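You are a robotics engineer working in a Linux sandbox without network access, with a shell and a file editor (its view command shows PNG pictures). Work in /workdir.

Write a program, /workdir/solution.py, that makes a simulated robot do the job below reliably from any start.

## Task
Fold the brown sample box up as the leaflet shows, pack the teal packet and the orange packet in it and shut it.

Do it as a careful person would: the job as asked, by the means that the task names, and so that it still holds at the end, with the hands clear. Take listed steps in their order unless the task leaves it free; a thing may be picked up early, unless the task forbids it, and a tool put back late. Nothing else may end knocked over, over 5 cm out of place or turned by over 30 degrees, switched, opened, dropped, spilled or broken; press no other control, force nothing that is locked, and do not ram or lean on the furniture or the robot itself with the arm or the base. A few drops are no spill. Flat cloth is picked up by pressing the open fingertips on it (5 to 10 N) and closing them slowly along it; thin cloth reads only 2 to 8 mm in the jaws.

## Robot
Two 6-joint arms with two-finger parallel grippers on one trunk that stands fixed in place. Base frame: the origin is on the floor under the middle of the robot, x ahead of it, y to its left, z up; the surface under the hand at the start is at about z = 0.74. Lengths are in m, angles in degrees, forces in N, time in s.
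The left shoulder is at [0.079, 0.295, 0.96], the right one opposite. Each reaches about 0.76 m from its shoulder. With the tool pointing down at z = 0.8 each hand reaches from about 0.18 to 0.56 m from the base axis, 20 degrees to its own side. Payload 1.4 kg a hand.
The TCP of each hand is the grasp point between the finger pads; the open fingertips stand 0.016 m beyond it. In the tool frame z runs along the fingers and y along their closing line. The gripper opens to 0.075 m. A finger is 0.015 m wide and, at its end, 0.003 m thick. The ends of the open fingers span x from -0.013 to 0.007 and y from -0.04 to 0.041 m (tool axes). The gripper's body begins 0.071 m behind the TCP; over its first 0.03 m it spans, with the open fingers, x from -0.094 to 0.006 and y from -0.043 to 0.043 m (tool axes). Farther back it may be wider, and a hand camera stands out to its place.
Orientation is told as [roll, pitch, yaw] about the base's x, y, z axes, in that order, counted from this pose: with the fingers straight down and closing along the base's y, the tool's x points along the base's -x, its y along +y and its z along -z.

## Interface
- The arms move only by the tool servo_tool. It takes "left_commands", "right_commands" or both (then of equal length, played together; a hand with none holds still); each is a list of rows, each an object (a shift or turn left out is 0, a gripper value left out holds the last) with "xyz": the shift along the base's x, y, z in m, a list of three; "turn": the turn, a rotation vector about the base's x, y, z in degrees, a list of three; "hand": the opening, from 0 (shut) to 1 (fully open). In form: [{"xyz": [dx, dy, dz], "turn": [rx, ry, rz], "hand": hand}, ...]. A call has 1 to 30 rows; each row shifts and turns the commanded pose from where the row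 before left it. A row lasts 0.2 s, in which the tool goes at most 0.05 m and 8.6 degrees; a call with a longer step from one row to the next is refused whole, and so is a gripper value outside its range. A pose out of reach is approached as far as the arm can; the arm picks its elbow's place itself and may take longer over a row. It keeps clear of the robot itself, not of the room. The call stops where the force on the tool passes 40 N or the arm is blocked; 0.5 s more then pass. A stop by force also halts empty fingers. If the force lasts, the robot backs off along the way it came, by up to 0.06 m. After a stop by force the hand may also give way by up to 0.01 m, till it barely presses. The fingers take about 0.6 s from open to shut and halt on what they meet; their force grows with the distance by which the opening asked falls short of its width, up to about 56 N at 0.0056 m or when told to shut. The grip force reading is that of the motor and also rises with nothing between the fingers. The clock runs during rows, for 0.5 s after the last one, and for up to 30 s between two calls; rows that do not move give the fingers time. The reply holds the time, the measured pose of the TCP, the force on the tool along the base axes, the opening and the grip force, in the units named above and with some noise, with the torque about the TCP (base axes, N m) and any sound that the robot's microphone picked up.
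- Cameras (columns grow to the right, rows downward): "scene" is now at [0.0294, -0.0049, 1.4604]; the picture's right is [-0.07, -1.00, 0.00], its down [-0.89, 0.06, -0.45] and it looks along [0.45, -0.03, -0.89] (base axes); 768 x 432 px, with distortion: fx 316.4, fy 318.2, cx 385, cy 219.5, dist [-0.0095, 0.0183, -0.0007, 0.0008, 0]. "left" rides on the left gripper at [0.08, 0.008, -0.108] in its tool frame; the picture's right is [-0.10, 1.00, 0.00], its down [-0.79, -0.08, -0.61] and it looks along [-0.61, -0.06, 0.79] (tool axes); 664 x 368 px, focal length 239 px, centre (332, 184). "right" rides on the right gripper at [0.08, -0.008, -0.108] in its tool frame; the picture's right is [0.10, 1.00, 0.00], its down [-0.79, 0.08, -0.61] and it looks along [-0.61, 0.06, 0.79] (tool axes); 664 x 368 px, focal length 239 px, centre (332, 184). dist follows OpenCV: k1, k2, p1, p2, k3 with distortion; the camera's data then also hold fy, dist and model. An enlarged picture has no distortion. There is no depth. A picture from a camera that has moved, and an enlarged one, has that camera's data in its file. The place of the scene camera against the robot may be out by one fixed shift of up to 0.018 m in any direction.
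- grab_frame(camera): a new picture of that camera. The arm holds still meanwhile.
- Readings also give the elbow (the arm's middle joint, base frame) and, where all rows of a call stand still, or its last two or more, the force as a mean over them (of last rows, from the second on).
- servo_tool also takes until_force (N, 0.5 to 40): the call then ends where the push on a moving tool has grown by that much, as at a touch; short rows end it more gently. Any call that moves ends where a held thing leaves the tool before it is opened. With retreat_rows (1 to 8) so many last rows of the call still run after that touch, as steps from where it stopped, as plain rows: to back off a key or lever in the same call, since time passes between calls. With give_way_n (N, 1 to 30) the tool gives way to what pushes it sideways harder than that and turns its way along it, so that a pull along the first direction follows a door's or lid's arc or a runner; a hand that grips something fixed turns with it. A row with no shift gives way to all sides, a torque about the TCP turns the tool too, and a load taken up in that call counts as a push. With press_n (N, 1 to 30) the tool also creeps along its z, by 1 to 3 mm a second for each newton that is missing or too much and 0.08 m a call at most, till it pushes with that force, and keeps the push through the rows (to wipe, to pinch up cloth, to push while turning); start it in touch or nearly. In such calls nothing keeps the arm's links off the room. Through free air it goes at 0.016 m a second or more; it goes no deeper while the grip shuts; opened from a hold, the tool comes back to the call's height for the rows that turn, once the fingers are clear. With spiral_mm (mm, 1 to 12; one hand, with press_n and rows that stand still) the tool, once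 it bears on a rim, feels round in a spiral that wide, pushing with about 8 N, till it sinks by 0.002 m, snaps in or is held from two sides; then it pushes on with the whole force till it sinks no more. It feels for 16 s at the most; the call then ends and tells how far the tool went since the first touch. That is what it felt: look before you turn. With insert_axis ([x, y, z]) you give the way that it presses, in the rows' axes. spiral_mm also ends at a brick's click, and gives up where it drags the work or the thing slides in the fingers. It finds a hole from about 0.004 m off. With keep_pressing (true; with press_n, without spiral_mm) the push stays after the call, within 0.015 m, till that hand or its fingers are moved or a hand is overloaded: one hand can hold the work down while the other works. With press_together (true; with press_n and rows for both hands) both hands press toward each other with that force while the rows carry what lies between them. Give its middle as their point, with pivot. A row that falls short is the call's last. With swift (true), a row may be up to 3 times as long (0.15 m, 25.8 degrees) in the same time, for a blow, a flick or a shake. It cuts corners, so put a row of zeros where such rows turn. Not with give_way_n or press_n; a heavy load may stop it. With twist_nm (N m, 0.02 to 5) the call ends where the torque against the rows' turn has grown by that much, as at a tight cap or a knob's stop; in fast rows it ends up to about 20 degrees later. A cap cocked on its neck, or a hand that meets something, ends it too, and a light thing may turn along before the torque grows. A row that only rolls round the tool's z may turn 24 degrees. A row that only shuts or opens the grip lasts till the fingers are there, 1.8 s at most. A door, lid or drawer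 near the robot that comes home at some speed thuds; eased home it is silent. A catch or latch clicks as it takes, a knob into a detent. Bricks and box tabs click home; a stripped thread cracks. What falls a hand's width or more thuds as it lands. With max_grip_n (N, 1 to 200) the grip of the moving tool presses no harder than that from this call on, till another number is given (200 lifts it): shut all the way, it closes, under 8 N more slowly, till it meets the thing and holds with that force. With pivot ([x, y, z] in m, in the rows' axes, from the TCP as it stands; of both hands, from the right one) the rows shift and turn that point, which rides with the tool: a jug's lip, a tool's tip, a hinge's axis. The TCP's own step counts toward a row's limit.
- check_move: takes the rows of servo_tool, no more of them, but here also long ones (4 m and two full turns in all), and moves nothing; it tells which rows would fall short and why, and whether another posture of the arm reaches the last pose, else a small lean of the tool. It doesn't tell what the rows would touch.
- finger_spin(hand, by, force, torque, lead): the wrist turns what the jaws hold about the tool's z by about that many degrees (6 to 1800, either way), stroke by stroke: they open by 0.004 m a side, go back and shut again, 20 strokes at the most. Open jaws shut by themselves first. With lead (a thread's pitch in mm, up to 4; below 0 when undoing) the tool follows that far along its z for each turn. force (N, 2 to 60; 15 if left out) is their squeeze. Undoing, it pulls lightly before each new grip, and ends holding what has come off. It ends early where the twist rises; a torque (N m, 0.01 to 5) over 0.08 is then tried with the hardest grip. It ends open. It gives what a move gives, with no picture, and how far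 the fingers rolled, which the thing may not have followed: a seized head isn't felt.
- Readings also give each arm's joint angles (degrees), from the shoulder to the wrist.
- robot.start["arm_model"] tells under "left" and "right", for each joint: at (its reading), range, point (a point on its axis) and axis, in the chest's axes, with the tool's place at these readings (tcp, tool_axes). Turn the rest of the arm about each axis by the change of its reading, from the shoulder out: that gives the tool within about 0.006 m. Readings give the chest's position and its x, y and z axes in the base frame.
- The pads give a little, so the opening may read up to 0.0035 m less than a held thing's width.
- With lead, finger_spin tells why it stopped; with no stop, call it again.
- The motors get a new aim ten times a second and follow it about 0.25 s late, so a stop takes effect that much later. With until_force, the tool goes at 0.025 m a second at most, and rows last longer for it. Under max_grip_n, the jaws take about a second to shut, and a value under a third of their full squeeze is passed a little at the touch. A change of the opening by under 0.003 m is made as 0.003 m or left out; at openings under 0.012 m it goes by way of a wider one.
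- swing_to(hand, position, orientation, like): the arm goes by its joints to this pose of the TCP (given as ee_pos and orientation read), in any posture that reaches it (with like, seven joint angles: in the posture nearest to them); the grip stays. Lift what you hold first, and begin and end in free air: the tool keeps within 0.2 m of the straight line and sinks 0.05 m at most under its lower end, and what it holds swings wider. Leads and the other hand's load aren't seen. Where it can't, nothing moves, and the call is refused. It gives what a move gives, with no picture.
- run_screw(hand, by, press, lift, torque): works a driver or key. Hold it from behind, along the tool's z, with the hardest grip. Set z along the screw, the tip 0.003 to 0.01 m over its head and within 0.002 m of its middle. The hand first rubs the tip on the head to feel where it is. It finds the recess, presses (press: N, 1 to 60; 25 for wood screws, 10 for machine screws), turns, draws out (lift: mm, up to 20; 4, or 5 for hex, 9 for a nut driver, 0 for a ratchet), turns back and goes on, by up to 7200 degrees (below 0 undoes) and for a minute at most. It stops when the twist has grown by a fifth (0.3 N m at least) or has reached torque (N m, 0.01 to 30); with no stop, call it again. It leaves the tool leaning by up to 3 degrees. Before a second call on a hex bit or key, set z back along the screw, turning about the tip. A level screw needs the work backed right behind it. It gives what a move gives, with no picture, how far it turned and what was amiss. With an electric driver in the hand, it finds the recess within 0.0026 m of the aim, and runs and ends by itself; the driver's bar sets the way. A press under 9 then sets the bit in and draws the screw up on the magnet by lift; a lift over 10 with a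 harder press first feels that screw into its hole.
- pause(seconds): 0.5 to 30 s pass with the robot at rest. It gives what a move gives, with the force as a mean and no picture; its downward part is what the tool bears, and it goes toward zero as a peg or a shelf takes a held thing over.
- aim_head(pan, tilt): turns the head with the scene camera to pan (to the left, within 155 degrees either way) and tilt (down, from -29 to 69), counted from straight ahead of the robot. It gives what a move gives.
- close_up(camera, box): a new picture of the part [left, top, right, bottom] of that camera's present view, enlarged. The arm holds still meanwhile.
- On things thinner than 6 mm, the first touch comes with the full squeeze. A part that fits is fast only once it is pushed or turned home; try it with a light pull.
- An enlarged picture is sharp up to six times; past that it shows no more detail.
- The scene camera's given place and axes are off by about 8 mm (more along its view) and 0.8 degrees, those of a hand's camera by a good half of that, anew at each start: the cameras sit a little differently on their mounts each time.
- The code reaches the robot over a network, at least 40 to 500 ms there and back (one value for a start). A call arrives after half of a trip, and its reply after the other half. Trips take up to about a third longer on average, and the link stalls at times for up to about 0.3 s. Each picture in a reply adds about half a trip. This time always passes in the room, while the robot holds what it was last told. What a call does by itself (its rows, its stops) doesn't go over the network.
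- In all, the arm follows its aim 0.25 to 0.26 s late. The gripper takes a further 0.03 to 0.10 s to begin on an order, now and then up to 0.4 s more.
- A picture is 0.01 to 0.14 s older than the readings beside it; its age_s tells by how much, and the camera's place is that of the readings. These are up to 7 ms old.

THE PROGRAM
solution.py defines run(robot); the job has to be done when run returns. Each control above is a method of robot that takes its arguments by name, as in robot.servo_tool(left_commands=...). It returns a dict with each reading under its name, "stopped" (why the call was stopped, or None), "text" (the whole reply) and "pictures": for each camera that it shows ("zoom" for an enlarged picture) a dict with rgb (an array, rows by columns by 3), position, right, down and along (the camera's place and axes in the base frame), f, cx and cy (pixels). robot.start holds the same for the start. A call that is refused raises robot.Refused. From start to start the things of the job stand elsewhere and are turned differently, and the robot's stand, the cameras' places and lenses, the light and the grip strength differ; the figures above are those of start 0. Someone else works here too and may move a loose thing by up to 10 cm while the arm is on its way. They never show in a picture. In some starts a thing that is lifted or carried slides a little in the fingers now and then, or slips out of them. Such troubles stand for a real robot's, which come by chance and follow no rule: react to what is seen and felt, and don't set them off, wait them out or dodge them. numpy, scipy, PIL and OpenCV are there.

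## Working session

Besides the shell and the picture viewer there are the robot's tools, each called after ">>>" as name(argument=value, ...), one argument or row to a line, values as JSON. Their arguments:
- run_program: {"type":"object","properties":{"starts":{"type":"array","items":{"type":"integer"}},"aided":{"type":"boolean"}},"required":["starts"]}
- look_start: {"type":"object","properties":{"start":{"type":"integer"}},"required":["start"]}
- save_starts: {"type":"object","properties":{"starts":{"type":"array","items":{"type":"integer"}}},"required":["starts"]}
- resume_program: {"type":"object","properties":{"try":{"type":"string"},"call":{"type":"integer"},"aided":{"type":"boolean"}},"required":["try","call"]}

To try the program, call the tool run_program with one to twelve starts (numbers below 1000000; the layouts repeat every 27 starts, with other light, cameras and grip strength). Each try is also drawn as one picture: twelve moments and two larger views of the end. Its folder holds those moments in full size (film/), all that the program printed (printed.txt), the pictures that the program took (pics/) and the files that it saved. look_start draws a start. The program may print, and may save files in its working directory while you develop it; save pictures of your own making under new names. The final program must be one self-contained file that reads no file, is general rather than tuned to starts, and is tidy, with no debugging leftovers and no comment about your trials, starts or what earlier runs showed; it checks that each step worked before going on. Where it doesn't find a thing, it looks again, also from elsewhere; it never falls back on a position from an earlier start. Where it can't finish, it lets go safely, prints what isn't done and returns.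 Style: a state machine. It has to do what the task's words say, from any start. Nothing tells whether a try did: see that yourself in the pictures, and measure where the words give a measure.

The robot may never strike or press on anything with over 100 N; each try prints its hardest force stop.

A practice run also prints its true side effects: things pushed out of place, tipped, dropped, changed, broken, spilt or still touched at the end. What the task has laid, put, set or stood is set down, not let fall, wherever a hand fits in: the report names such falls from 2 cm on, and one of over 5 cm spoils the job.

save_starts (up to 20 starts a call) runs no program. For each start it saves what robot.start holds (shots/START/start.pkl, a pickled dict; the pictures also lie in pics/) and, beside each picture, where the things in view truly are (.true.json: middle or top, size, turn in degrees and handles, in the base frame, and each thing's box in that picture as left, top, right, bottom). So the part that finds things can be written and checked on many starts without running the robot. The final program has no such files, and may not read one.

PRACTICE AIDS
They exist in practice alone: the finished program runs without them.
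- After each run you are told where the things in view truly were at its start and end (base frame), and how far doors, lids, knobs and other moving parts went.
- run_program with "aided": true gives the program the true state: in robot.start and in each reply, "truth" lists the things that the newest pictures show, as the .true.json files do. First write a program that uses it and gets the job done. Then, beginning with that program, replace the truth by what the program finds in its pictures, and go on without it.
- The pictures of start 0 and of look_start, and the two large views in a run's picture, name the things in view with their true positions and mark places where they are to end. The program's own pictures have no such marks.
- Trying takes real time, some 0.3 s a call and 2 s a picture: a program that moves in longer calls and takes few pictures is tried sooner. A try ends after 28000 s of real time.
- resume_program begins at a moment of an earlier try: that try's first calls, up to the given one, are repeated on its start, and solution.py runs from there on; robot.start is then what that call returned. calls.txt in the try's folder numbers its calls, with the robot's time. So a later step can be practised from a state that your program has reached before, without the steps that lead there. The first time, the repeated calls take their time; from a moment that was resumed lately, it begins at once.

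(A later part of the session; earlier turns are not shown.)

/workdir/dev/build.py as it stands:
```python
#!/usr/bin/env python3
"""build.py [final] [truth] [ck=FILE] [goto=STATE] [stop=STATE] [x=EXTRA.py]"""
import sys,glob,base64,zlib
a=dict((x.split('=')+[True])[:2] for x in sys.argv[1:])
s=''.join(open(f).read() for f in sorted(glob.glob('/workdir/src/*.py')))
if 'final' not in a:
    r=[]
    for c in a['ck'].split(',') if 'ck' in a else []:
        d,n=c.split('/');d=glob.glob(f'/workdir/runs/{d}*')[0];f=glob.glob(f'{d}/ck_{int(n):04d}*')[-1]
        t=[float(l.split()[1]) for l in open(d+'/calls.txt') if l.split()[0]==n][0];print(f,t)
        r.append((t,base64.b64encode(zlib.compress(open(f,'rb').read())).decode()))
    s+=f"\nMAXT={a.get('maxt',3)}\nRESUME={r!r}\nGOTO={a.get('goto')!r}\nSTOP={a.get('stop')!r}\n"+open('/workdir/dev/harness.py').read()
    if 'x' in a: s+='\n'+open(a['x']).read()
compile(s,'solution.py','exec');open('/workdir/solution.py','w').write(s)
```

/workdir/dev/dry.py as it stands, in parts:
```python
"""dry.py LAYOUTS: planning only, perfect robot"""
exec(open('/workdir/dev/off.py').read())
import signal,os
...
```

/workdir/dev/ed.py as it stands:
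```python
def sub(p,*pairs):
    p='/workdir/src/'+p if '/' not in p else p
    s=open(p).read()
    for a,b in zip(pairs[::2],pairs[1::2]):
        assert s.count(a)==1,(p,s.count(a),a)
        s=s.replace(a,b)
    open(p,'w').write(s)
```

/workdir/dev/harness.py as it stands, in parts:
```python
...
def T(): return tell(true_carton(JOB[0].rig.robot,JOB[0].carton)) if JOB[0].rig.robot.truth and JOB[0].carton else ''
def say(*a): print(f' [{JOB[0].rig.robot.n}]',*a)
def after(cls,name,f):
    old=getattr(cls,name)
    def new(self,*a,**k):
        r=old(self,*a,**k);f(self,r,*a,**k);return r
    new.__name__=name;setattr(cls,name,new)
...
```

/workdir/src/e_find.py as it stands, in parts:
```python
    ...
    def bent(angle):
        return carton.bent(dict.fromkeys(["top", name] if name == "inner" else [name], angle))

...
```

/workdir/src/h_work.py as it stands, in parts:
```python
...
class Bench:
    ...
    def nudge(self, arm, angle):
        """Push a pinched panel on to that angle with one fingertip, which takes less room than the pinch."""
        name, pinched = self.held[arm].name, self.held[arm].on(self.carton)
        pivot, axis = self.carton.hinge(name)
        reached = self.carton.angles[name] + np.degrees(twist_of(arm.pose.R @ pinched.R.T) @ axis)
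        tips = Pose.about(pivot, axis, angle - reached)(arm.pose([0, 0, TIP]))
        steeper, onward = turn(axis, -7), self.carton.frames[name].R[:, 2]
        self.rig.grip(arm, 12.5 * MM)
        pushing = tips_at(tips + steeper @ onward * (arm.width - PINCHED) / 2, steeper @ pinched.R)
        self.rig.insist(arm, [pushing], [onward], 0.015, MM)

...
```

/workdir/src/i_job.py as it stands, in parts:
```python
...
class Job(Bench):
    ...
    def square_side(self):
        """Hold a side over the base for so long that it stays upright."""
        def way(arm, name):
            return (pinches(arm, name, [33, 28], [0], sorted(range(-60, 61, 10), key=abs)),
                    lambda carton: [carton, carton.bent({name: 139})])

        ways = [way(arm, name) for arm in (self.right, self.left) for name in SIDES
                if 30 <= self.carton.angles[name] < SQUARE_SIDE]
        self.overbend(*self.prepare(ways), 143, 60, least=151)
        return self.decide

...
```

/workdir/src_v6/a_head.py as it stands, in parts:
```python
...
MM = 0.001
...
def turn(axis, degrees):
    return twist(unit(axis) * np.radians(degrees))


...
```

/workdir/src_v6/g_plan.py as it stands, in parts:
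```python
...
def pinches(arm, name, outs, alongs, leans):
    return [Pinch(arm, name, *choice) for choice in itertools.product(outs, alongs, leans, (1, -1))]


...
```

```bash
cd /workdir && cat > /tmp/e3.py <<'E'
import sys; sys.path.insert(0,'/workdir/dev')
from ed import sub
sub('i_job.py','pinches(arm, name, [33, 28], [0], sorted(range(-60, 61, 10), key=abs))','pinches(arm, name, [33], [0], sorted(range(-40, 41, 10), key=abs))',
'carton.bent({name: 139})','carton.bent({name: 135})','143, 60, least=151','139, 60, least=151')
sub('h_work.py','turn(axis, -7)','turn(axis, -5)','12.5 * MM','10 * MM')
E
python3 /tmp/e3.py; for k in "0 1 2 3 4 5 6 7 8 9 10 11 12 13" "14 15 16 17 18 19 20 21 22 23 24 25 26"; do STOP=turn_ear timeout 550 python3 dev/dry.py $k > "/tmp/dry_${k%% *}.txt" 2>&1 & done; wait; cat /tmp/dry_{0,14}.txt | cut -c1-260
```

```text
0 [ 0.21 -0.18]  s1: s1:R s2:RL sq:LN(33, 0, 20, -1)139 [12. 28.][ 5. 27.] sp16 sq:>(42,-10,-105)RRN(33, 0, -20, 1)139 [12. 15.][ 5. 14.] sp11 | 4s carries 1
1 [ 0.16 -0.23]  s1: s1:R s2:>(38,-11,-80)RRL sq:RN(33, 0, 0, 1)139 [17. 33.][ 8. 33.] sp13 sq:>(38,-11,-90)RRN(33, 0, 40, -1)139 [11. 11.][4. 7.] sp23 | 4s carries 2
2 [ 0.31 -0.33]  s1: s1:R s2:>(42,-21,-100)RRL sq:RN(33, 0, 0, 1)139 [17. 31.][ 8. 33.] sp9 sq:RN(33, 0, 30, -1)139 [12. 15.][ 4. 14.] sp33 | 4s carries 1
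3 [ 0.26 -0.28]  s1: s1:R s2:RL sq:RN(33, 0, -20, 1)139 [12. 28.][ 5. 27.] sp16 sq:>(42,-16,-120)RLN(33, 0, 40, -1)139 [11. 11.][4. 7.] sp18 | 4s carries 1
4 [ 0.21 -0.28]  s1: s1:R turn_round: sq:>(38,-16,150)RRN(33, 0, -20, 1)139 [12. 28.][ 5. 27.] sp45 turn_round:>(44,-14,175)R>(41,-21,-100)R s1:R sq:RN(33, 0, -10, 1)139 [15. 15.][ 7. 14.] sp19 | 3s carries 3
5 [ 0.26 -0.28]  s1: s1:R s2:RL sq:RN(33, 0, -10, 1)139 [15. 31.][ 7. 32.] sp13 sq:RN(33, 0, 40, -1)139 [11. 11.][4. 7.] sp27 | 3s carries 0
6 [ 0.26 -0.18]  s1: s1:R s2:RL sq:RN(33, 0, -10, 1)139 [15. 31.][ 7. 32.] sp23 sq:RN(33, 0, 30, -1)139 [12. 15.][ 4. 14.] sp45 | 3s carries 0
7 [ 0.26 -0.28]  s1: s1:R s2:>(42,-16,-90)RRL sq:RN(33, 0, -10, 1)139 [15. 31.][ 7. 32.] sp17 sq:RN(33, 0, 40, -1)139 [11. 11.][4. 7.] sp28 | 4s carries 1
8 [ 0.16 -0.18]  s1: s1:R s2:RL sq:RN(33, 0, -10, 1)139 [15. 31.][ 7. 32.] sp21 sq:>(38,-6,-105)RLN(33, 0, 30, -1)139 [12. 15.][ 4. 14.] sp28 | 3s carries 1
9 [ 0.21 -0.23]  s1: s1:R s2:>(38,-11,-80)RRL sq:RN(33, 0, 0, 1)139 [17. 32.][ 8. 33.] sp12 sq:>(38,-11,-90)RRN(33, 0, 40, -1)139 [11. 11.][4. 7.] sp23 | 5s carries 2
10 [ 0.21 -0.23]  s1: s1:R s2:>(38,-11,-110)RRL sq:LN(33, 0, 40, -1)139 [11. 11.][4. 7.] sp32 sq:>(38,-11,-90)RRN(33, 0, -10, 1)139 [15. 15.][ 7. 14.] sp16 | 3s carries 2
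11 [ 0.31 -0.28]  s1: s1:R s2:>(42,-16,-90)RRL sq:RN(33, 0, -10, 1)139 [15. 31.][ 7. 32.] sp23 sq:RN(33, 0, 30, -1)139 [12. 15.][ 4. 14.] sp38 | 4s carries 1
12 [ 0.31 -0.13]  s1: s1:R s2:>(42,-1,-110)RRL sq:LN(33, 0, 20, -1)139 [12. 28.][ 5. 27.] sp38 sq:>(46,-5,-105)RRN(33, 0, -40, 1)139 [11. 11.][4. 7.] sp15 | 6s carries 2
13 [ 0.21 -0.18]  s1: s1:R s2:RL sq:LN(33, 0, 30, -1)139 [12. 21.][ 4. 17.] sp33 sq:>(42,-10,-105)RRN(33, 0, -20, 1)139 [12. 15.][ 5. 14.] sp11 | 4s carries 1
14 [ 0.26 -0.28]  s1: s1:R s2:RL sq:LN(33, 0, 40, -1)139 [11. 11.][4. 7.] sp13 sq:RN(33, 0, -20, 1)139 [12. 15.][ 5. 14.] sp11 | 3s carries 0
15 [ 0.21 -0.28]  s1: s1:R s2:>(42,-16,-90)RRL sq:RN(33, 0, 0, 1)139 [17. 33.][ 8. 33.] sp10 sq:RN(33, 0, 30, -1)139 [12. 15.][ 4. 14.] sp37 | 4s carries 1
16 [ 0.26 -0.28]  s1: s1:R s2:RL sq:RN(33, 0, -10, 1)139 [15. 31.][ 7. 32.] sp13 sq:RN(33, 0, 40, -1)139 [11. 11.][4. 7.] sp24 | 3s carries 0
17 [ 0.21 -0.28]  s1: s1:R s2:RL sq:LN(33, 0, 40, -1)139 [11. 11.][4. 7.] sp16 sq:RN(33, 0, -20, 1)135 [14. 25.][ 6. 21.] sp10 | 4s carries 0
18 [ 0.31 -0.28]  s1: s1:R s2:RL sq:RN(33, 0, -20, 1)139 [12. 28.][ 5. 27.] sp16 sq:>(42,-16,-120)RLN(33, 0, 40, -1)139 [11. 11.][4. 7.] sp24 | 4s carries 1
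19 [ 0.16 -0.23]  s1: s1:R s2:RL sq:RN(33, 0, -10, 1)139 [15. 31.][ 7. 32.] sp12 sq:LN(33, 0, 40, -1)139 [11. 11.][4. 7.] sp23 | 3s carries 0
20 [ 0.31 -0.28]  s1: s1:R s2:RL sq:RN(33, 0, -10, 1)139 [15. 31.][ 7. 32.] sp18 sq:RN(33, 0, 40, -1)139 [11. 11.][4. 7.] sp28 | 3s carries 0
21 [ 0.26 -0.18]  s1: s1:R s2:RL sq:LN(33, 0, 30, -1)139 [12. 21.][ 4. 17.] sp35 sq:>(42,-10,-105)RRN(33, 0, -30, 1)139 [12. 15.][ 4. 14.] sp23 | 3s carries 1
22 [ 0.21 -0.18]  s1: s1:R s2:RL sq:LN(33, 0, 30, -1)139 [12. 21.][ 4. 17.] sp21 sq:>(42,-10,-105)RRN(33, 0, -30, 1)139 [12. 15.][ 4. 14.] sp18 | 3s carries 1
23 [ 0.16 -0.23]  s1: s1:R turn_round: sq:>(42,-7,150)RRN(33, 0, -10, 1)139 [15. 31.][ 7. 32.] sp43 turn_round:>(44,-9,175)R>(41,-16,-100)R s1:R sq:RN(33, 0, -10, 1)139 [15. 15.][ 7. 14.] sp13 | 3s carries 3
24 [ 0.16 -0.13]  s1: s1:R s2:RL sq:RN(33, 0, -20, 1)139 [12. 28.][ 5. 27.] sp22 sq:>(38,-1,-90)RLN(33, 0, 30, -1)139 [12. 15.][ 4. 14.] sp17 | 3s carries 1
25 [ 0.16 -0.13]  s1: s1:R s2:RL sq:LN(33, 0, 20, -1)139 [12. 28.][ 5. 27.] sp20 sq:>(38,-5,-90)RRN(33, 0, -20, 1)139 [12. 15.][ 5. 14.] sp14 | 3s carries 1
26 [ 0.21 -0.18]  s1:R turn_round: sq:RN(33, 0, -30, 1)139 [12. 21.][ 4. 19.] sp18 turn_round:>(44,-4,175)R>(41,-11,-100)L s1:R sq:RN(33, 0, -30, 1)139 [12. 15.][ 4. 14.] sp23 | 3s carries 2
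```

```bash
cd /workdir && cat >> dev/x.py <<'E'
after(Bench,'nudge',lambda s,r,arm,a:say('nudged',arm.width,T()))
E
python3 dev/build.py maxt=6 x=dev/x.py
```

```text
(no output)
```

>>> run_program(
  starts=[73,77,67,51,59,100,104,107,85,82,83,84],
  aided=true,
)

```text
start 73: the program ran to its end; ended at 2776 s after 1250 calls; force stops 0; side effects: none; picture: runs/095_start73/film.png
truly, at the start (base frame, m): brown sample box middle [0.267, -0.008, 0.741], turned -96.0 degrees; teal packet middle [0.292, 0.201, 0.749], turned 68.0 degrees; brown sample box inside top [0.268, -0.008, 0.743], turned -96.0 degrees; orange packet middle [0.509, 0.177, 0.749], turned 118.0 degrees; spool of white cord middle [0.4, 0.26, 0.763], turned 180.0 degrees; brown sample box right back ear middle [0.342, -0.112, 0.741], turned to 0.0 degrees (shut 90.0, open 0.0); brown sample box back wall middle [0.352, -0.017, 0.741], turned to -0.0 degrees (shut 90.0, open 0.0); brown sample box right side middle [0.257, -0.103, 0.741], turned to -0.0 degrees (shut 90.0, open 0.0); brown sample box right lid wing middle [0.426, -0.109, 0.741], turned to 0.0 degrees (shut 90.0, open 0.0); brown sample box lid middle [0.432, -0.025, 0.741], turned to -0.0 degrees (shut 90.0, open 0.0); brown sample box left back ear middle [0.361, 0.078, 0.741], turned to 0.0 degrees (shut 90.0, open 0.0); brown sample box right front ear middle [0.17, -0.094, 0.741], turned to -0.0 degrees (shut 90.0, open 0.0); brown sample box front wall middle [0.181, 0.001, 0.741], turned to -0.0 degrees (shut 90.0, open 0.0); brown sample box left side middle [0.276, 0.087, 0.741], turned to -0.0 degrees (shut 90.0, open 0.0); brown sample box left lid wing middle [0.443, 0.059, 0.741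], turned to 0.0 degrees (shut 90.0, open 0.0); brown sample box lid flap middle [0.507, -0.033, 0.741], turned to 0.0 degrees (shut 90.0, open 0.0)
truly, at the end (base frame, m): brown sample box middle [0.374, -0.034, 0.741], turned -34.0 degrees; blue shorts middle [0.444, 0.531, 0.773], its own corners (two of the hem, then the upper outer ends) [[0.398, 0.541, 0.741], [0.407, 0.412, 0.741], [0.512, 0.412, 0.746], [0.537, 0.561, 0.742]], the middle of its top edge [0.464, 0.455, 0.741], 18% lying open; spool of white cord middle [0.4, 0.26, 0.763], turned 180.0 degrees
truly, parts that move: brown sample box right back ear turns from 90 (shut) to 0 (open) degrees: 0 at the start, -3.9 to 149.9 on the way, 89.4 at the end; brown sample box back wall turns from 90 (shut) to 0 (open) degrees: -0 at the start, -1.2 to 90.5 on the way, 87.4 at the end; brown sample box right side turns from 90 (shut) to 0 (open) degrees: -0 at the start, -0 to 139.1 on the way, 89.4 at the end; brown sample box right lid wing turns from 90 (shut) to 0 (open) degrees: 0 at the start, 0 to 172 on the way, 101.1 at the end; brown sample box lid turns from 90 (shut) to 0 (open) degrees: -0 at the start, -0.5 to 91.8 on the way, 91.8 at the end; brown sample box left back ear turns from 90 (shut) to 0 (open) degrees: 0 at the start, -4.7 to 150.7 on the way, 89.6 at the end; brown sample box right front ear turns from 90 (shut) to 0 (open) degrees: -0 at the start, -4 to 149.3 on the way, 89.6 at the end; brown sample box front wall turns from 90 (shut) to 0 (open) degrees: -0 at the start, -0 to 93.2 on the way, 89.5 at the end
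TROUBLE [561] lock_front: the inner wall did not fold down ['pinch_walls']
TROUBLE [619] lock_front: the inner wall did not fold down ['pinch_walls']
TRUE [89.5, 79.1, 99.9, 87.4, 91.8, 87.8] [[30.0, -10.0, 11.0], [-31.0, -4.0, 11.0]]
END 1250 real=3545 survey calibrate first_sidex4 second_side square_sidex7 turn_earx4 raise_front lock_front recover lock_front recover lock_front raise_back raise_wingx2 square_wing lay_flat bend_flap bend_lid pack draw_near packx2 draw_near pack shut press_home finish | ('(380,-26) yaw -32.8 b=90 l=88 fl=90 w+=104 w-=102', 'gape', np.float64(2.4))

start 77: the program ran to its end; ended at 2876 s after 1416 calls; force stops 0; side effects: none; picture: runs/095_start77/film.png
truly, at the start (base frame, m): brown sample box middle [0.487, -0.067, 0.741], turned 58.0 degrees; teal packet middle [0.31, 0.184, 0.749], turned 74.0 degrees; brown sample box inside top [0.485, -0.066, 0.743], turned 58.0 degrees; orange packet middle [0.458, 0.167, 0.749], turned -11.0 degrees; spool of white cord middle [0.4, 0.26, 0.763], turned -180.0 degrees; brown sample box right lid wing middle [0.387, 0.094, 0.741], turned to 0.0 degrees (shut 90.0, open 0.0); brown sample box lid flap middle [0.28, 0.06, 0.741], turned to 0.0 degrees (shut 90.0, open 0.0); brown sample box right back ear middle [0.464, 0.059, 0.741], turned to 0.0 degrees (shut 90.0, open 0.0); brown sample box lid middle [0.345, 0.02, 0.741], turned to -0.0 degrees (shut 90.0, open 0.0); brown sample box back wall middle [0.414, -0.022, 0.741], turned to -0.0 degrees (shut 90.0, open 0.0); blue shorts middle [0.444, 0.531, 0.773], its own corners (two of the hem, then the upper outer ends) [[0.398, 0.541, 0.741], [0.407, 0.412, 0.741], [0.511, 0.413, 0.746], [0.537, 0.561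, 0.742]], the middle of its top edge [0.464, 0.455, 0.741], 18% lying open; brown sample box right side middle [0.537, 0.015, 0.741], turned to -0.0 degrees (shut 90.0, open 0.0); brown sample box left lid wing middle [0.298, -0.05, 0.741], turned to 0.0 degrees (shut 90.0, open 0.0); brown sample box left back ear middle [0.364, -0.104, 0.741], turned to 0.0 degrees (shut 90.0, open 0.0); brown sample box left front ear middle [0.511, -0.194, 0.741], turned to -0.0 degrees (shut 90.0, open 0.0); brown sample box right front ear middle [0.611, -0.031, 0.741], turned to -0.0 degrees (shut 90.0, open 0.0)
truly, at the end (base frame, m): brown sample box middle [0.42, -0.061, 0.741], turned -165.0 degrees; blue shorts middle [0.444, 0.531, 0.773], its own corners (two of the hem, then the upper outer ends) [[0.398, 0.541, 0.741], [0.407, 0.412, 0.741], [0.511, 0.413, 0.746], [0.537, 0.561, 0.742]], the middle of its top edge [0.464, 0.455, 0.741], 18% lying open; spool of white cord middle [0.4, 0.26, 0.763], turned -180.0 degrees; brown sample box right back ear middle [0.392, -0.129, 0.766], turned to 89.4 degrees (shut 90.0, open 0.0)
truly, parts that move: brown sample box right lid wing turns from 90 (shut) to 0 (open) degrees: 0 at the start, 0 to 172 on the way, 102.5 at the end; brown sample box lid flap turns from 90 (shut) to 0 (open) degrees: 0 at the start, 0 to 117.7 on the way, 87.5 at the end; brown sample box right back ear turns from 90 (shut) to 0 (open) degrees: 0 at the start, -3.9 to 149.1 on the way, 89.4 at the end; brown sample box lid turns from 90 (shut) to 0 (open) degrees: -0 at the start, -0.4 to 92 on the way, 92 at the end; brown sample box back wall turns from 90 (shut) to 0 (open) degrees: -0 at the start, -1.1 to 90.5 on the way, 87.4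 at the end; brown sample box right side turns from 90 (shut) to 0 (open) degrees: -0 at the start, -0 to 138.7 on the way, 89.5 at the end; brown sample box left lid wing turns from 90 (shut) to 0 (open) degrees: 0 at the start, 0 to 172 on the way, 99.8 at the end; brown sample box left back ear turns from 90 (shut) to 0 (open) degrees: 0 at the start, -5.1 to 155.4 on the way, 89.4 at the end
TROUBLE [633] lock_front: a move led out of reach ['press_tabs', 'new', 'bear_down', 'new', 'drive', 'play', 'after_shortfall']
TROUBLE [713] lock_front: the inner wall did not fold down ['pinch_walls']
TROUBLE [776] lock_front: the inner wall did not fold down ['pinch_walls']
TROUBLE [825] lock_front: the inner wall did not fold down ['pinch_walls']
TRUE [89.5, 78.3, 100.7, 87.4, 92.0, 87.5] [[36.0, 19.0, 11.0], [-22.0, 17.0, 11.0]]
END 1416 real=3781 survey calibrate first_sidex3 turn_round square_side turn_round first_side square_sidex7 turn_earx4 raise_front lock_front recover lock_front recover lock_front recover lock_front recover lock_front raise_back raise_wingx2 square_wing lay_flat bend_flap bend_lid pack draw_near packx2 shut press_home finish | ('(422,-51) yaw -163.2 b=90 l=88 fl=90 w+=102 w-=103', 'gape', np.float64(1.6))

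start 67: the program ran to its end; ended at 3146 s after 1424 calls; force stops 0; side effects: none; picture: runs/095_start67/film.png
truly, at the start (base frame, m): brown sample box middle [0.469, -0.024, 0.741], turned -106.0 degrees; teal packet middle [0.388, 0.238, 0.749], turned 107.0 degrees; brown sample box inside top [0.471, -0.025, 0.743], turned -106.0 degrees; orange packet middle [0.502, 0.137, 0.749], turned 89.0 degrees; brown sample box left front ear middle [0.41, 0.091, 0.741], turned to -0.0 degrees (shut 90.0, open 0.0); brown sample box inner wall middle [0.334, 0.014, 0.741], turned to 0.0 degrees (shut 90.0, open 0.0); brown sample box wall top middle [0.36, 0.006, 0.741], turned to -0.0 degrees (shut 90.0, open 0.0); brown sample box front wall middle [0.386, -0.001, 0.741], turned to -0.0 degrees (shut 90.0, open 0.0); spool of white cord middle [0.45, 0.31, 0.763], turned -180.0 degrees; brown sample box left side middle [0.495, 0.068, 0.741], turned to -0.0 degrees (shut 90.0, open 0.0); brown sample box right front ear middle [0.359, -0.093, 0.741], turned to -0.0 degrees (shut 90.0, open 0.0); brown sample box left back ear middle [0.577, 0.045, 0.741], turned to 0.0 degrees (shut 90.0, open 0.0); brown sample box right side middle [0.443, -0.116, 0.741], turned to -0.0 degrees (shut 90.0, open 0.0); brown sample box back wall middle [0.552, -0.047, 0.741], turned to -0.0 degrees (shut 90.0, open 0.0); brown sample box right back ear middle [0.525, -0.139, 0.741], turned to 0.0 degrees (shut 90.0, open 0.0)
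truly, at the end (base frame, m): brown sample box middle [0.382, -0.018, 0.741], turned -28.0 degrees; teal packet middle [0.412, -0.027, 0.752], turned 151.0 degrees; brown sample box inside top [0.383, -0.017, 0.743], turned -28.0 degrees; orange packet middle [0.508, 0.174, 0.749], turned 90.0 degrees; brown sample box lid middle [0.437, 0.083, 0.825], turned to 37.5 degrees (shut 90.0, open 0.0); brown sample box lid flap middle [0.438, 0.085, 0.895], turned to 52.3 degrees (shut 90.0, open 0.0); brown sample box right lid wing middle [0.485, 0.039, 0.832], turned to 103.3 degrees (shut 90.0, open 0.0); brown sample box left lid wing middle [0.373, 0.099, 0.832], turned to 99.6 degrees (shut 90.0, open 0.0); brown sample box back wall middle [0.421, 0.053, 0.756], turned to 37.1 degrees (shut 90.0, open 0.0); spool of white cord middle [0.45, 0.31, 0.763], turned -180.0 degrees; brown sample box right back ear middle [0.45, 0.012, 0.766], turned to 89.3 degrees (shut 90.0, open 0.0); brown sample box left back ear middle [0.371, 0.054, 0.766], turned to 90.2 degrees (shut 90.0, open 0.0); brown sample box right side middle [0.446, -0.053, 0.766], turned to 89.1 degrees (shut 90.0, open 0.0); brown sample box left side middle [0.319, 0.016, 0.766], turned to 89.9 degrees (shut 90.0, open 0.0); brown sample box wall top middle [0.355, -0.07, 0.79], turned to 80.3 degrees (shut 90.0, open 0.0); brown sample box inner wall middle [0.356, -0.067, 0.767], turned to 98.7 degrees (shut 90.0, open 0.0)
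truly, parts that move: brown sample box left front ear turns from 90 (shut) to 0 (open) degrees: -0 at the start, -3.7 to 153.9 on the way, 89.6 at the end; brown sample box inner wall turns from 90 (shut) to 0 (open) degrees: 0 at the start, -2.5 to 110.8 on the way, 98.7 at the end; brown sample box wall top turns from 90 (shut) to 0 (open) degrees: -0 at the start, -0.4 to 88.6 on the way, 80.3 at the end; brown sample box front wall turns from 90 (shut) to 0 (open) degrees: -0 at the start, -0 to 93.8 on the way, 89.5 at the end; brown sample box left side turns from 90 (shut) to 0 (open) degrees: -0 at the start, -0 to 138.8 on the way, 89.9 at the end; brown sample box right front ear turns from 90 (shut) to 0 (open) degrees: -0 at the start, -3.8 to 150 on the way, 89.6 at the end; brown sample box left back ear turns from 90 (shut) to 0 (open) degrees: 0 at the start, -3.6 to 155.2 on the way, 90.2 at the end; brown sample box right side turns from 90 (shut) to 0 (open) degrees: -0 at the start, -0 to 138.5 on the way, 89.1 at the end
TROUBLE [665] lock_front: the inner wall did not fold down ['pinch_walls']
TROUBLE [733] lock_front: the inner wall did not fold down ['pinch_walls']
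TROUBLE [799] lock_front: the inner wall did not fold down ['pinch_walls']
TROUBLE [870] lock_front: the inner wall did not fold down ['pinch_walls']
TROUBLE [953] lock_front: the inner wall did not fold down ['pinch_walls']
TROUBLE [1346] pack: the fingers did not close on the teal packet ['pick_up', 'new', 'lift']
TROUBLE [1424] pack: the orange packet is not where it was ['pick_up']
TRUE [89.5, 80.3, 98.7, 37.1, 37.5, 52.3] [[25.0, 10.0, 11.0], [12.0, 232.0, 8.0]]
END 1424 real=3883 survey calibrate first_sidex3 second_side square_sidex10 turn_earx4 raise_front lock_front recover lock_front recover lock_front recover lock_front recover raise_front lock_front recover lock_front raise_back raise_wingx2 square_wing lay_flat bend_flap bend_lid pack recover packx2 draw_near pack | ('(386,-24) yaw -28.9 b=36 l=41 fl=52 w+=104 w-=100', 'gape', np.float64(103.4))

start 51: the program ran to its end; ended at 2470 s after 1054 calls; force stops 1, the hardest at 40 N; side effects: none; picture: runs/095_start51/film.png
truly, at the start (base frame, m): brown sample box middle [0.365, 0.042, 0.741], turned -79.0 degrees; teal packet middle [0.256, 0.217, 0.749], turned -74.0 degrees; brown sample box inside top [0.366, 0.042, 0.743], turned -79.0 degrees; orange packet middle [0.462, 0.268, 0.749], turned 176.0 degrees; brown sample box wall top middle [0.253, 0.021, 0.741], turned to -0.0 degrees (shut 90.0, open 0.0); brown sample box front wall middle [0.28, 0.026, 0.741], turned to -0.0 degrees (shut 90.0, open 0.0); brown sample box inner wall middle [0.227, 0.016, 0.741], turned to 0.0 degrees (shut 90.0, open 0.0); brown sample box right front ear middle [0.297, -0.068, 0.741], turned to -0.0 degrees (shut 90.0, open 0.0); spool of white cord middle [0.4, 0.36,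 0.763], turned 180.0 degrees; brown sample box left front ear middle [0.261, 0.119, 0.741], turned to -0.0 degrees (shut 90.0, open 0.0); brown sample box right side middle [0.383, -0.052, 0.741], turned to -0.0 degrees (shut 90.0, open 0.0); brown sample box left side middle [0.347, 0.136, 0.741], turned to -0.0 degrees (shut 90.0, open 0.0); brown sample box back wall middle [0.449, 0.058, 0.741], turned to -0.0 degrees (shut 90.0, open 0.0); brown sample box left back ear middle [0.43, 0.152, 0.741], turned to 0.0 degrees (shut 90.0, open 0.0); brown sample box right back ear middle [0.466, -0.036, 0.741], turned to 0.0 degrees (shut 90.0, open 0.0); brown sample box left lid wing middle [0.515, 0.157, 0.741], turned to 0.0 degrees (shut 90.0, open 0.0)
truly, at the end (base frame, m): brown sample box middle [0.52, 0.318, 0.757], turned -35.0 degrees; teal packet middle [0.256, 0.217, 0.749], turned -74.0 degrees; brown sample box inside top [0.521, 0.32, 0.758], turned -35.0 degrees; orange packet middle [0.463, 0.267, 0.749], turned 176.0 degrees; brown sample box wall top middle [0.475, 0.255, 0.81], turned to 40.6 degrees (shut 90.0, open 0.0); brown sample box inner wall middle [0.486, 0.27, 0.829], turned to 31.0 degrees (shut 90.0, open 0.0); brown sample box right front ear middle [0.526, 0.247, 0.79], turned to 92.0 degrees (shut 90.0, open 0.0); brown sample box front wall middle [0.48, 0.261, 0.785], turned to 63.0 degrees (shut 90.0, open 0.0); brown sample box left side middle [0.46, 0.364, 0.78], turned to 79.7 degrees (shut 90.0, open 0.0); brown sample box left front ear middle [0.451, 0.301, 0.791], turned to 92.0 degrees (shut 90.0, open 0.0); brown sample box left back ear middle [0.516, 0.397, 0.779], turned to 88.2 degrees (shut 90.0, open 0.0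); brown sample box right side middle [0.583, 0.277, 0.78], turned to 81.6 degrees (shut 90.0, open 0.0); spool of white cord middle [0.399, 0.361, 0.763], turned -180.0 degrees; brown sample box back wall middle [0.57, 0.388, 0.749], turned to 1.3 degrees (shut 90.0, open 0.0); brown sample box right back ear middle [0.595, 0.34, 0.779], turned to 87.8 degrees (shut 90.0, open 0.0); brown sample box left lid wing middle [0.549, 0.505, 0.745], turned to 1.3 degrees (shut 90.0, open 0.0)
truly, parts that move: brown sample box wall top turns from 90 (shut) to 0 (open) degrees: -0 at the start, -3.5 to 152.5 on the way, 40.6 at the end; brown sample box front wall turns from 90 (shut) to 0 (open) degrees: -0 at the start, -0.1 to 110.9 on the way, 63 at the end; brown sample box inner wall turns from 90 (shut) to 0 (open) degrees: 0 at the start, -8.9 to 55.4 on the way, 31 at the end; brown sample box right front ear turns from 90 (shut) to 0 (open) degrees: -0 at the start, -4.4 to 171.6 on the way, 92 at the end; brown sample box left front ear turns from 90 (shut) to 0 (open) degrees: -0 at the start, -4.5 to 171.6 on the way, 92 at the end; brown sample box right side turns from 90 (shut) to 0 (open) degrees: -0 at the start, -0 to 139.5 on the way, 81.6 at the end; brown sample box left side turns from 90 (shut) to 0 (open) degrees: -0 at the start, -0 to 139.6 on the way, 79.7 at the end; brown sample box back wall turns from 90 (shut) to 0 (open) degrees: -0 at the start, -2.5 to 7.6 on the way, 1.3 at the end
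TROUBLE [677] lock_front: the inner wall did not fold down ['pinch_walls']
TROUBLE [765] lock_front: the inner wall did not fold down ['pinch_walls']
TROUBLE [882] lock_front: the tabs did not click home ['press_tabs']
TROUBLE [962] lock_front: the inner wall did not fold down ['pinch_walls']
TROUBLE [1028] lock_front: a move was cut short (stopped in row 1 (left hand): the force on the tool passed its limit at 40 N (the readings are from after the stop); the command ['grip', 'play', 'after_stop']
TROUBLE [1043] lock_front: there is no way to bring both hands to the carton ['team_up', 'feasible']
TROUBLE [1054] lock_front: there is no way to bring both hands to the carton ['team_up', 'feasible']
TRUE [63.0, 40.6, 31.0, 1.3, 1.4, 0.2] [[-163.0, -249.0, 8.0], [-17.0, -94.0, 8.0]]
END 1054 real=3237 survey calibrate first_sidex4 second_side square_sidex10 turn_earx4 raise_front lock_front recover lock_front recover lock_front recover lock_front recover lock_front recover lock_front recover lock_front | ('(529,336) yaw -33.1 s+=79 fe+=87 be+=90 s-=82 fe-=92 be-=86 f=59 t=39 i=40', 'gape', np.float64(180.0))

start 59: the program ran to its end; ended at 2284 s after 1071 calls; force stops 0; side effects: none; picture: runs/095_start59/film.png
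truly, at the start (base frame, m): brown sample box middle [0.483, -0.129, 0.741], turned -102.0 degrees; teal packet middle [0.351, 0.112, 0.749], turned 103.0 degrees; brown sample box inside top [0.484, -0.13, 0.743], turned -102.0 degrees; orange packet middle [0.535, 0.099, 0.749], turned 63.0 degrees; brown sample box inner wall middle [0.346, -0.099, 0.741], turned to 0.0 degrees (shut 90.0, open 0.0); brown sample box wall top middle [0.372, -0.105, 0.741], turned to -0.0 degrees (shut 90.0, open 0.0); brown sample box right front ear middle [0.377, -0.204, 0.741], turned to -0.0 degrees (shut 90.0, open 0.0); brown sample box front wall middle [0.399, -0.111, 0.741], turned to -0.0 degrees (shut 90.0, open 0.0); spool of white cord middle [0.5, 0.21, 0.763], turned 180.0 degrees; brown sample box left front ear middle [0.418, -0.017, 0.741], turned to -0.0 degrees (shut 90.0, open 0.0); brown sample box right side middle [0.462, -0.223, 0.741], turned to -0.0 degrees (shut 90.0, open 0.0); brown sample box left side middle [0.503, -0.036, 0.741], turned to -0.0 degrees (shut 90.0, open 0.0); brown sample box right back ear middle [0.546, -0.241, 0.741], turned to 0.0 degrees (shut 90.0, open 0.0); brown sample box back wall middle [0.567, -0.148, 0.741], turned to -0.0 degrees (shut 90.0, open 0.0); brown sample box left back ear middle [0.586, -0.054, 0.741], turned to 0.0 degrees (shut 90.0, open 0.0); brown sample box right lid wing middle [0.63, -0.248, 0.741], turned to 0.0 degrees (shut 90.0, open 0.0)
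truly, at the end (base frame, m): brown sample box middle [0.378, -0.069, 0.741], turned -150.0 degrees; blue shorts middle [0.544, 0.48, 0.773], its own corners (two of the hem, then the upper outer ends) [[0.498, 0.491, 0.741], [0.507, 0.362, 0.741], [0.612, 0.362, 0.746], [0.637, 0.511, 0.742]], the middle of its top edge [0.564, 0.405, 0.741], 18% lying open; spool of white cord middle [0.5, 0.21, 0.763], turned 180.0 degrees; brown sample box right back ear middle [0.368, -0.141, 0.766], turned to 89.4 degrees (shut 90.0, open 0.0)
truly, parts that move: brown sample box inner wall turns from 90 (shut) to 0 (open) degrees: 0 at the start, 0 to 109.2 on the way, 99.4 at the end; brown sample box wall top turns from 90 (shut) to 0 (open) degrees: -0 at the start, -0 to 97.2 on the way, 79.6 at the end; brown sample box right front ear turns from 90 (shut) to 0 (open) degrees: -0 at the start, -3.7 to 150.3 on the way, 89.6 at the end; brown sample box front wall turns from 90 (shut) to 0 (open) degrees: -0 at the start, -0 to 92.9 on the way, 89.5 at the end; brown sample box left front ear turns from 90 (shut) to 0 (open) degrees: -0 at the start, -4.3 to 154.4 on the way, 89.6 at the end; brown sample box right side turns from 90 (shut) to 0 (open) degrees: -0 at the start, -0 to 138.4 on the way, 89.7 at the end; brown sample box left side turns from 90 (shut) to 0 (open) degrees: -0 at the start, -0 to 139 on the way, 89.4 at the end; brown sample box right back ear turns from 90 (shut) to 0 (open) degrees: 0 at the start, -3.8 to 150.7 on the way, 89.4 at the end
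TRUE [89.5, 79.6, 99.4, 87.4, 92.0, 87.6] [[37.0, 8.0, 11.0], [-21.0, 14.0, 11.0]]
END 1071 real=2934 survey calibrate first_sidex3 second_side square_sidex5 turn_earx4 raise_front lock_front raise_back raise_wingx2 square_wing lay_flat bend_flap bend_lid pack draw_near packx2 shut press_home finish | ('(384,-60) yaw -149.0 b=90 l=88 fl=90 w+=103 w-=104', 'gape', np.float64(1.1))

start 100: the program ran to its end; ended at 3087 s after 1517 calls; force stops 0; side effects: none; picture: runs/095_start100/film.png
truly, at the start (base frame, m): brown sample box middle [0.267, -0.008, 0.741], turned -96.0 degrees; teal packet middle [0.292, 0.201, 0.749], turned 68.0 degrees; brown sample box inside top [0.268, -0.008, 0.743], turned -96.0 degrees; orange packet middle [0.509, 0.177, 0.749], turned 118.0 degrees; spool of white cord middle [0.4, 0.26, 0.763], turned 180.0 degrees; brown sample box right side middle [0.257, -0.103, 0.741], turned to -0.0 degrees (shut 90.0, open 0.0); brown sample box left side middle [0.276, 0.087, 0.741], turned to -0.0 degrees (shut 90.0, open 0.0); brown sample box left back ear middle [0.361, 0.078, 0.741], turned to 0.0 degrees (shut 90.0, open 0.0); brown sample box back wall middle [0.352, -0.017, 0.741], turned to -0.0 degrees (shut 90.0, open 0.0); brown sample box front wall middle [0.181, 0.001, 0.741], turned to -0.0 degrees (shut 90.0, open 0.0); brown sample box right back ear middle [0.342, -0.112, 0.741], turned to 0.0 degrees (shut 90.0, open 0.0); brown sample box right front ear middle [0.17, -0.094, 0.741], turned to -0.0 degrees (shut 90.0, open 0.0); brown sample box left front ear middle [0.189, 0.096, 0.741], turned to -0.0 degrees (shut 90.0, open 0.0); brown sample box left lid wing middle [0.443, 0.059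, 0.741], turned to 0.0 degrees (shut 90.0, open 0.0); brown sample box lid middle [0.432, -0.025, 0.741], turned to -0.0 degrees (shut 90.0, open 0.0); brown sample box right lid wing middle [0.426, -0.109, 0.741], turned to 0.0 degrees (shut 90.0, open 0.0)
truly, at the end (base frame, m): brown sample box middle [0.378, -0.063, 0.741], turned -175.0 degrees; blue shorts middle [0.444, 0.531, 0.773], its own corners (two of the hem, then the upper outer ends) [[0.398, 0.541, 0.741], [0.407, 0.412, 0.741], [0.512, 0.412, 0.746], [0.537, 0.561, 0.742]], the middle of its top edge [0.464, 0.455, 0.741], 18% lying open; spool of white cord middle [0.4, 0.26, 0.763], turned 180.0 degrees; brown sample box right back ear middle [0.338, -0.125, 0.765], turned to 89.4 degrees (shut 90.0, open 0.0); brown sample box back wall middle [0.383, -0.126, 0.766], turned to 87.4 degrees (shut 90.0, open 0.0)
truly, parts that move: brown sample box right side turns from 90 (shut) to 0 (open) degrees: -0 at the start, -0 to 139.3 on the way, 90 at the end; brown sample box left side turns from 90 (shut) to 0 (open) degrees: -0 at the start, -0 to 139.2 on the way, 89.1 at the end; brown sample box left back ear turns from 90 (shut) to 0 (open) degrees: 0 at the start, -4.3 to 148.7 on the way, 89.5 at the end; brown sample box back wall turns from 90 (shut) to 0 (open) degrees: -0 at the start, -5.9 to 90.5 on the way, 87.4 at the end; brown sample box front wall turns from 90 (shut) to 0 (open) degrees: -0 at the start, -0 to 93.3 on the way, 89.5 at the end; brown sample box right back ear turns from 90 (shut) to 0 (open) degrees: 0 at the start, -5 to 151.2 on the way, 89.4 at the end; brown sample box right front ear turns from 90 (shut) to 0 (open) degrees: -0 at the start, -4.9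 to 151.3 on the way, 89.6 at the end; brown sample box left front ear turns from 90 (shut) to 0 (open) degrees: -0 at the start, -4.3 to 157.8 on the way, 89.6 at the end
TROUBLE [574] lock_front: the tabs did not click home ['press_tabs']
TROUBLE [649] lock_front: the inner wall did not fold down ['pinch_walls']
TROUBLE [748] lock_front: the tabs did not click home ['press_tabs']
TROUBLE [857] lock_front: the tabs did not click home ['press_tabs']
TROUBLE [893] press_front: the tabs did not click home []
TRUE [89.5, 80.2, 98.8, 87.4, 92.2, 87.4] [[37.0, 14.0, 11.0], [-22.0, 20.0, 11.0]]
END 1517 real=3887 survey calibrate first_sidex3 second_side square_sidex4 turn_earx5 raise_front lock_front recover lock_front recover lock_front recover lock_front recover press_front recover lock_front raise_back raise_wingx2 square_wing lay_flat bend_flap bend_lid pack draw_near packx2 draw_near pack shut press_home finish | ('(382,-55) yaw -174.2 b=89 l=90 fl=90 w+=103 w-=101', 'gape', np.float64(0.8))

start 104: the program ran to its end; ended at 2710 s after 1110 calls; force stops 2, the hardest at 48 N; side effects: sample box front is still touched; sample box left dust is still touched; picture: runs/095_start104/film.png
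truly, at the start (base frame, m): brown sample box middle [0.487, -0.067, 0.741], turned 58.0 degrees; teal packet middle [0.31, 0.184, 0.749], turned 74.0 degrees; brown sample box inside top [0.485, -0.066, 0.743], turned 58.0 degrees; orange packet middle [0.458, 0.167, 0.749], turned -11.0 degrees; brown sample box left back ear middle [0.364, -0.104, 0.741], turned to 0.0 degrees (shut 90.0, open 0.0); brown sample box left lid wing middle [0.298, -0.051, 0.741], turned to 0.0 degrees (shut 90.0, open 0.0); brown sample box lid middle [0.345, 0.02, 0.741], turned to -0.0 degrees (shut 90.0, open 0.0); brown sample box left side middle [0.437, -0.148, 0.741], turned to -0.0 degrees (shut 90.0, open 0.0); brown sample box back wall middle [0.414, -0.022, 0.741], turned to -0.0 degrees (shut 90.0, open 0.0); blue shorts middle [0.444, 0.531, 0.773], its own corners (two of the hem, then the upper outer ends) [[0.398, 0.541, 0.741], [0.407, 0.412, 0.741], [0.512, 0.412, 0.746], [0.537, 0.561, 0.742]], the middle of its top edge [0.464, 0.455, 0.741], 18% lying open; brown sample box lid flap middle [0.28, 0.06, 0.741], turned to 0.0 degrees (shut 90.0, open 0.0); brown sample box right lid wing middle [0.387, 0.094, 0.741], turned to 0.0 degrees (shut 90.0, open 0.0); brown sample box left front ear middle [0.511, -0.194, 0.741], turned to -0.0 degrees (shut 90.0, open 0.0); brown sample box right back ear middle [0.464, 0.059, 0.741], turned to 0.0 degrees (shut 90.0, open 0.0); spool of white cord middle [0.4, 0.26, 0.763], turned 180.0 degrees; brown sample box front wall middle [0.56, -0.112, 0.741], turned to -0.0 degrees (shut 90.0, open 0.0)
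truly, at the end (base frame, m): brown sample box middle [0.597, -0.106, 0.803], turned -24.0 degrees; teal packet middle [0.31, 0.184, 0.749], turned 74.0 degrees; brown sample box inside top [0.597, -0.104, 0.801], turned -24.0 degrees; orange packet middle [0.458, 0.167, 0.749], turned -11.0 degrees; brown sample box left lid wing middle [0.56, 0.016, 0.775], turned to 27.7 degrees (shut 90.0, open 0.0); brown sample box front wall middle [0.607, -0.082, 0.864], turned to 90.6 degrees (shut 90.0, open 0.0); brown sample box wall top middle [0.617, -0.06, 0.86], turned to 80.4 degrees (shut 90.0, open 0.0); brown sample box inner wall middle [0.608, -0.082, 0.857], turned to 98.6 degrees (shut 90.0, open 0.0); brown sample box left side middle [0.541, -0.054, 0.803], turned to 88.8 degrees (shut 90.0, open 0.0); brown sample box right side middle [0.672, -0.113, 0.803], turned to 88.8 degrees (shut 90.0, open 0.0); brown sample box lid middle [0.636, -0.017, 0.767], turned to 26.6 degrees (shut 90.0, open 0.0); brown sample box left back ear middle [0.564, -0.066, 0.752], turned to 107.2 degrees (shut 90.0, open 0.0); brown sample box lid flap middle [0.664, 0.045, 0.801], turned to 0.1 degrees (shut 90.0, open 0.0); brown sample box right lid wing middle [0.704, -0.052, 0.781], turned to 58.2 degrees (shut 90.0, open 0.0); brown sample box right back ear middle [0.648, -0.103, 0.752], turned to 106.6 degrees (shut 90.0, open 0.0); brown sample box back wall middle [0.606, -0.085, 0.741], turned to 91.2 degrees (shut 90.0, open 0.0)
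truly, parts that move: brown sample box left back ear turns from 90 (shut) to 0 (open) degrees: 0 at the start, -4.1 to 156.3 on the way, 107.2 at the end; brown sample box left lid wing turns from 90 (shut) to 0 (open) degrees: 0 at the start, 0 to 103.7 on the way, 27.7 at the end; brown sample box lid turns from 90 (shut) to 0 (open) degrees: -0 at the start, -2.7 to 26.6 on the way, 26.6 at the end; brown sample box left side turns from 90 (shut) to 0 (open) degrees: -0 at the start, -0 to 139.1 on the way, 88.8 at the end; brown sample box back wall turns from 90 (shut) to 0 (open) degrees: -0 at the start, -3.5 to 91.2 on the way, 91.2 at the end; brown sample box lid flap turns from 90 (shut) to 0 (open) degrees: 0 at the start, 0 to 0.1 on the way, 0.1 at the end; brown sample box right lid wing turns from 90 (shut) to 0 (open) degrees: 0 at the start, 0 to 113 on the way, 58.2 at the end; brown sample box left front ear turns from 90 (shut) to 0 (open) degrees: -0 at the start, -4.1 to 155.5 on the way, 89.6 at the end
TROUBLE [580] lock_front: the inner wall did not fold down ['pinch_walls']
TROUBLE [627] lock_front: a move was cut short (stopped in row 13 (right hand): the force on the tool passed its limit at 48 N (the readings are from after the stop); the comma ['pin', 'follow', 'new', 'drive', 'play', 'after_stop']
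TROUBLE [709] lock_front: the inner wall did not fold down ['pinch_walls']
TROUBLE [781] lock_front: the inner wall did not fold down ['pinch_walls']
TROUBLE [823] lock_front: a move was cut short (stopped in row 13 (right hand): the force on the tool passed its limit at 42 N (the readings are from after the stop); the comma ['pin', 'follow', 'new', 'drive', 'play', 'after_stop']
TROUBLE [940] lock_front: the tabs did not click home ['press_tabs']
TROUBLE [1110] square_wing: the carton does not look as it should ['look']
TRUE [90.5, 80.4, 98.6, 91.2, 26.6, 0.1] [[-251.0, 54.0, 4.0], [-163.0, 152.0, 74.0]]
END 1110 real=3311 survey calibrate first_sidex3 turn_round square_side turn_round first_side square_sidex4 turn_earx4 raise_front lock_front recover lock_front recover lock_front recover lock_front recover lock_front recover lock_front recover raise_front press_front raise_back raise_wingx2 square_wing | ('(393,-57) yaw -60.5 tilt 35 b=35 w+=57 w-=55', 'gape', np.float64(144.5))

start 107: the program ran to its end; ended at 1609 s after 616 calls; force stops 1, the hardest at 40 N; side effects: none; picture: runs/095_start107/film.png
truly, at the start (base frame, m): brown sample box middle [0.472, -0.08, 0.741], turned 84.0 degrees; teal packet middle [0.3, 0.198, 0.749], turned 8.0 degrees; brown sample box inside top [0.471, -0.08, 0.743], turned 84.0 degrees; orange packet middle [0.539, 0.164, 0.749], turned -137.0 degrees; spool of white cord middle [0.45, 0.31, 0.763], turned 180.0 degrees; brown sample box right lid wing middle [0.313, 0.022, 0.741], turned to 0.0 degrees (shut 90.0, open 0.0); brown sample box right back ear middle [0.398, 0.024, 0.741], turned to 0.0 degrees (shut 90.0, open 0.0); brown sample box right side middle [0.483, 0.015, 0.741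], turned to -0.0 degrees (shut 90.0, open 0.0); brown sample box lid middle [0.307, -0.062, 0.741], turned to -0.0 degrees (shut 90.0, open 0.0); brown sample box lid flap middle [0.232, -0.054, 0.741], turned to 0.0 degrees (shut 90.0, open 0.0); brown sample box back wall middle [0.387, -0.071, 0.741], turned to -0.0 degrees (shut 90.0, open 0.0); brown sample box left back ear middle [0.377, -0.166, 0.741], turned to 0.0 degrees (shut 90.0, open 0.0); brown sample box left lid wing middle [0.295, -0.146, 0.741], turned to 0.0 degrees (shut 90.0, open 0.0); brown sample box right front ear middle [0.569, 0.005, 0.741], turned to -0.0 degrees (shut 90.0, open 0.0); brown sample box left side middle [0.462, -0.175, 0.741], turned to -0.0 degrees (shut 90.0, open 0.0); blue shorts middle [0.494, 0.58, 0.773], its own corners (two of the hem, then the upper outer ends) [[0.449, 0.591, 0.741], [0.457, 0.462, 0.741], [0.562, 0.462, 0.746], [0.587, 0.611, 0.742]], the middle of its top edge [0.514, 0.505, 0.741], 18% lying open
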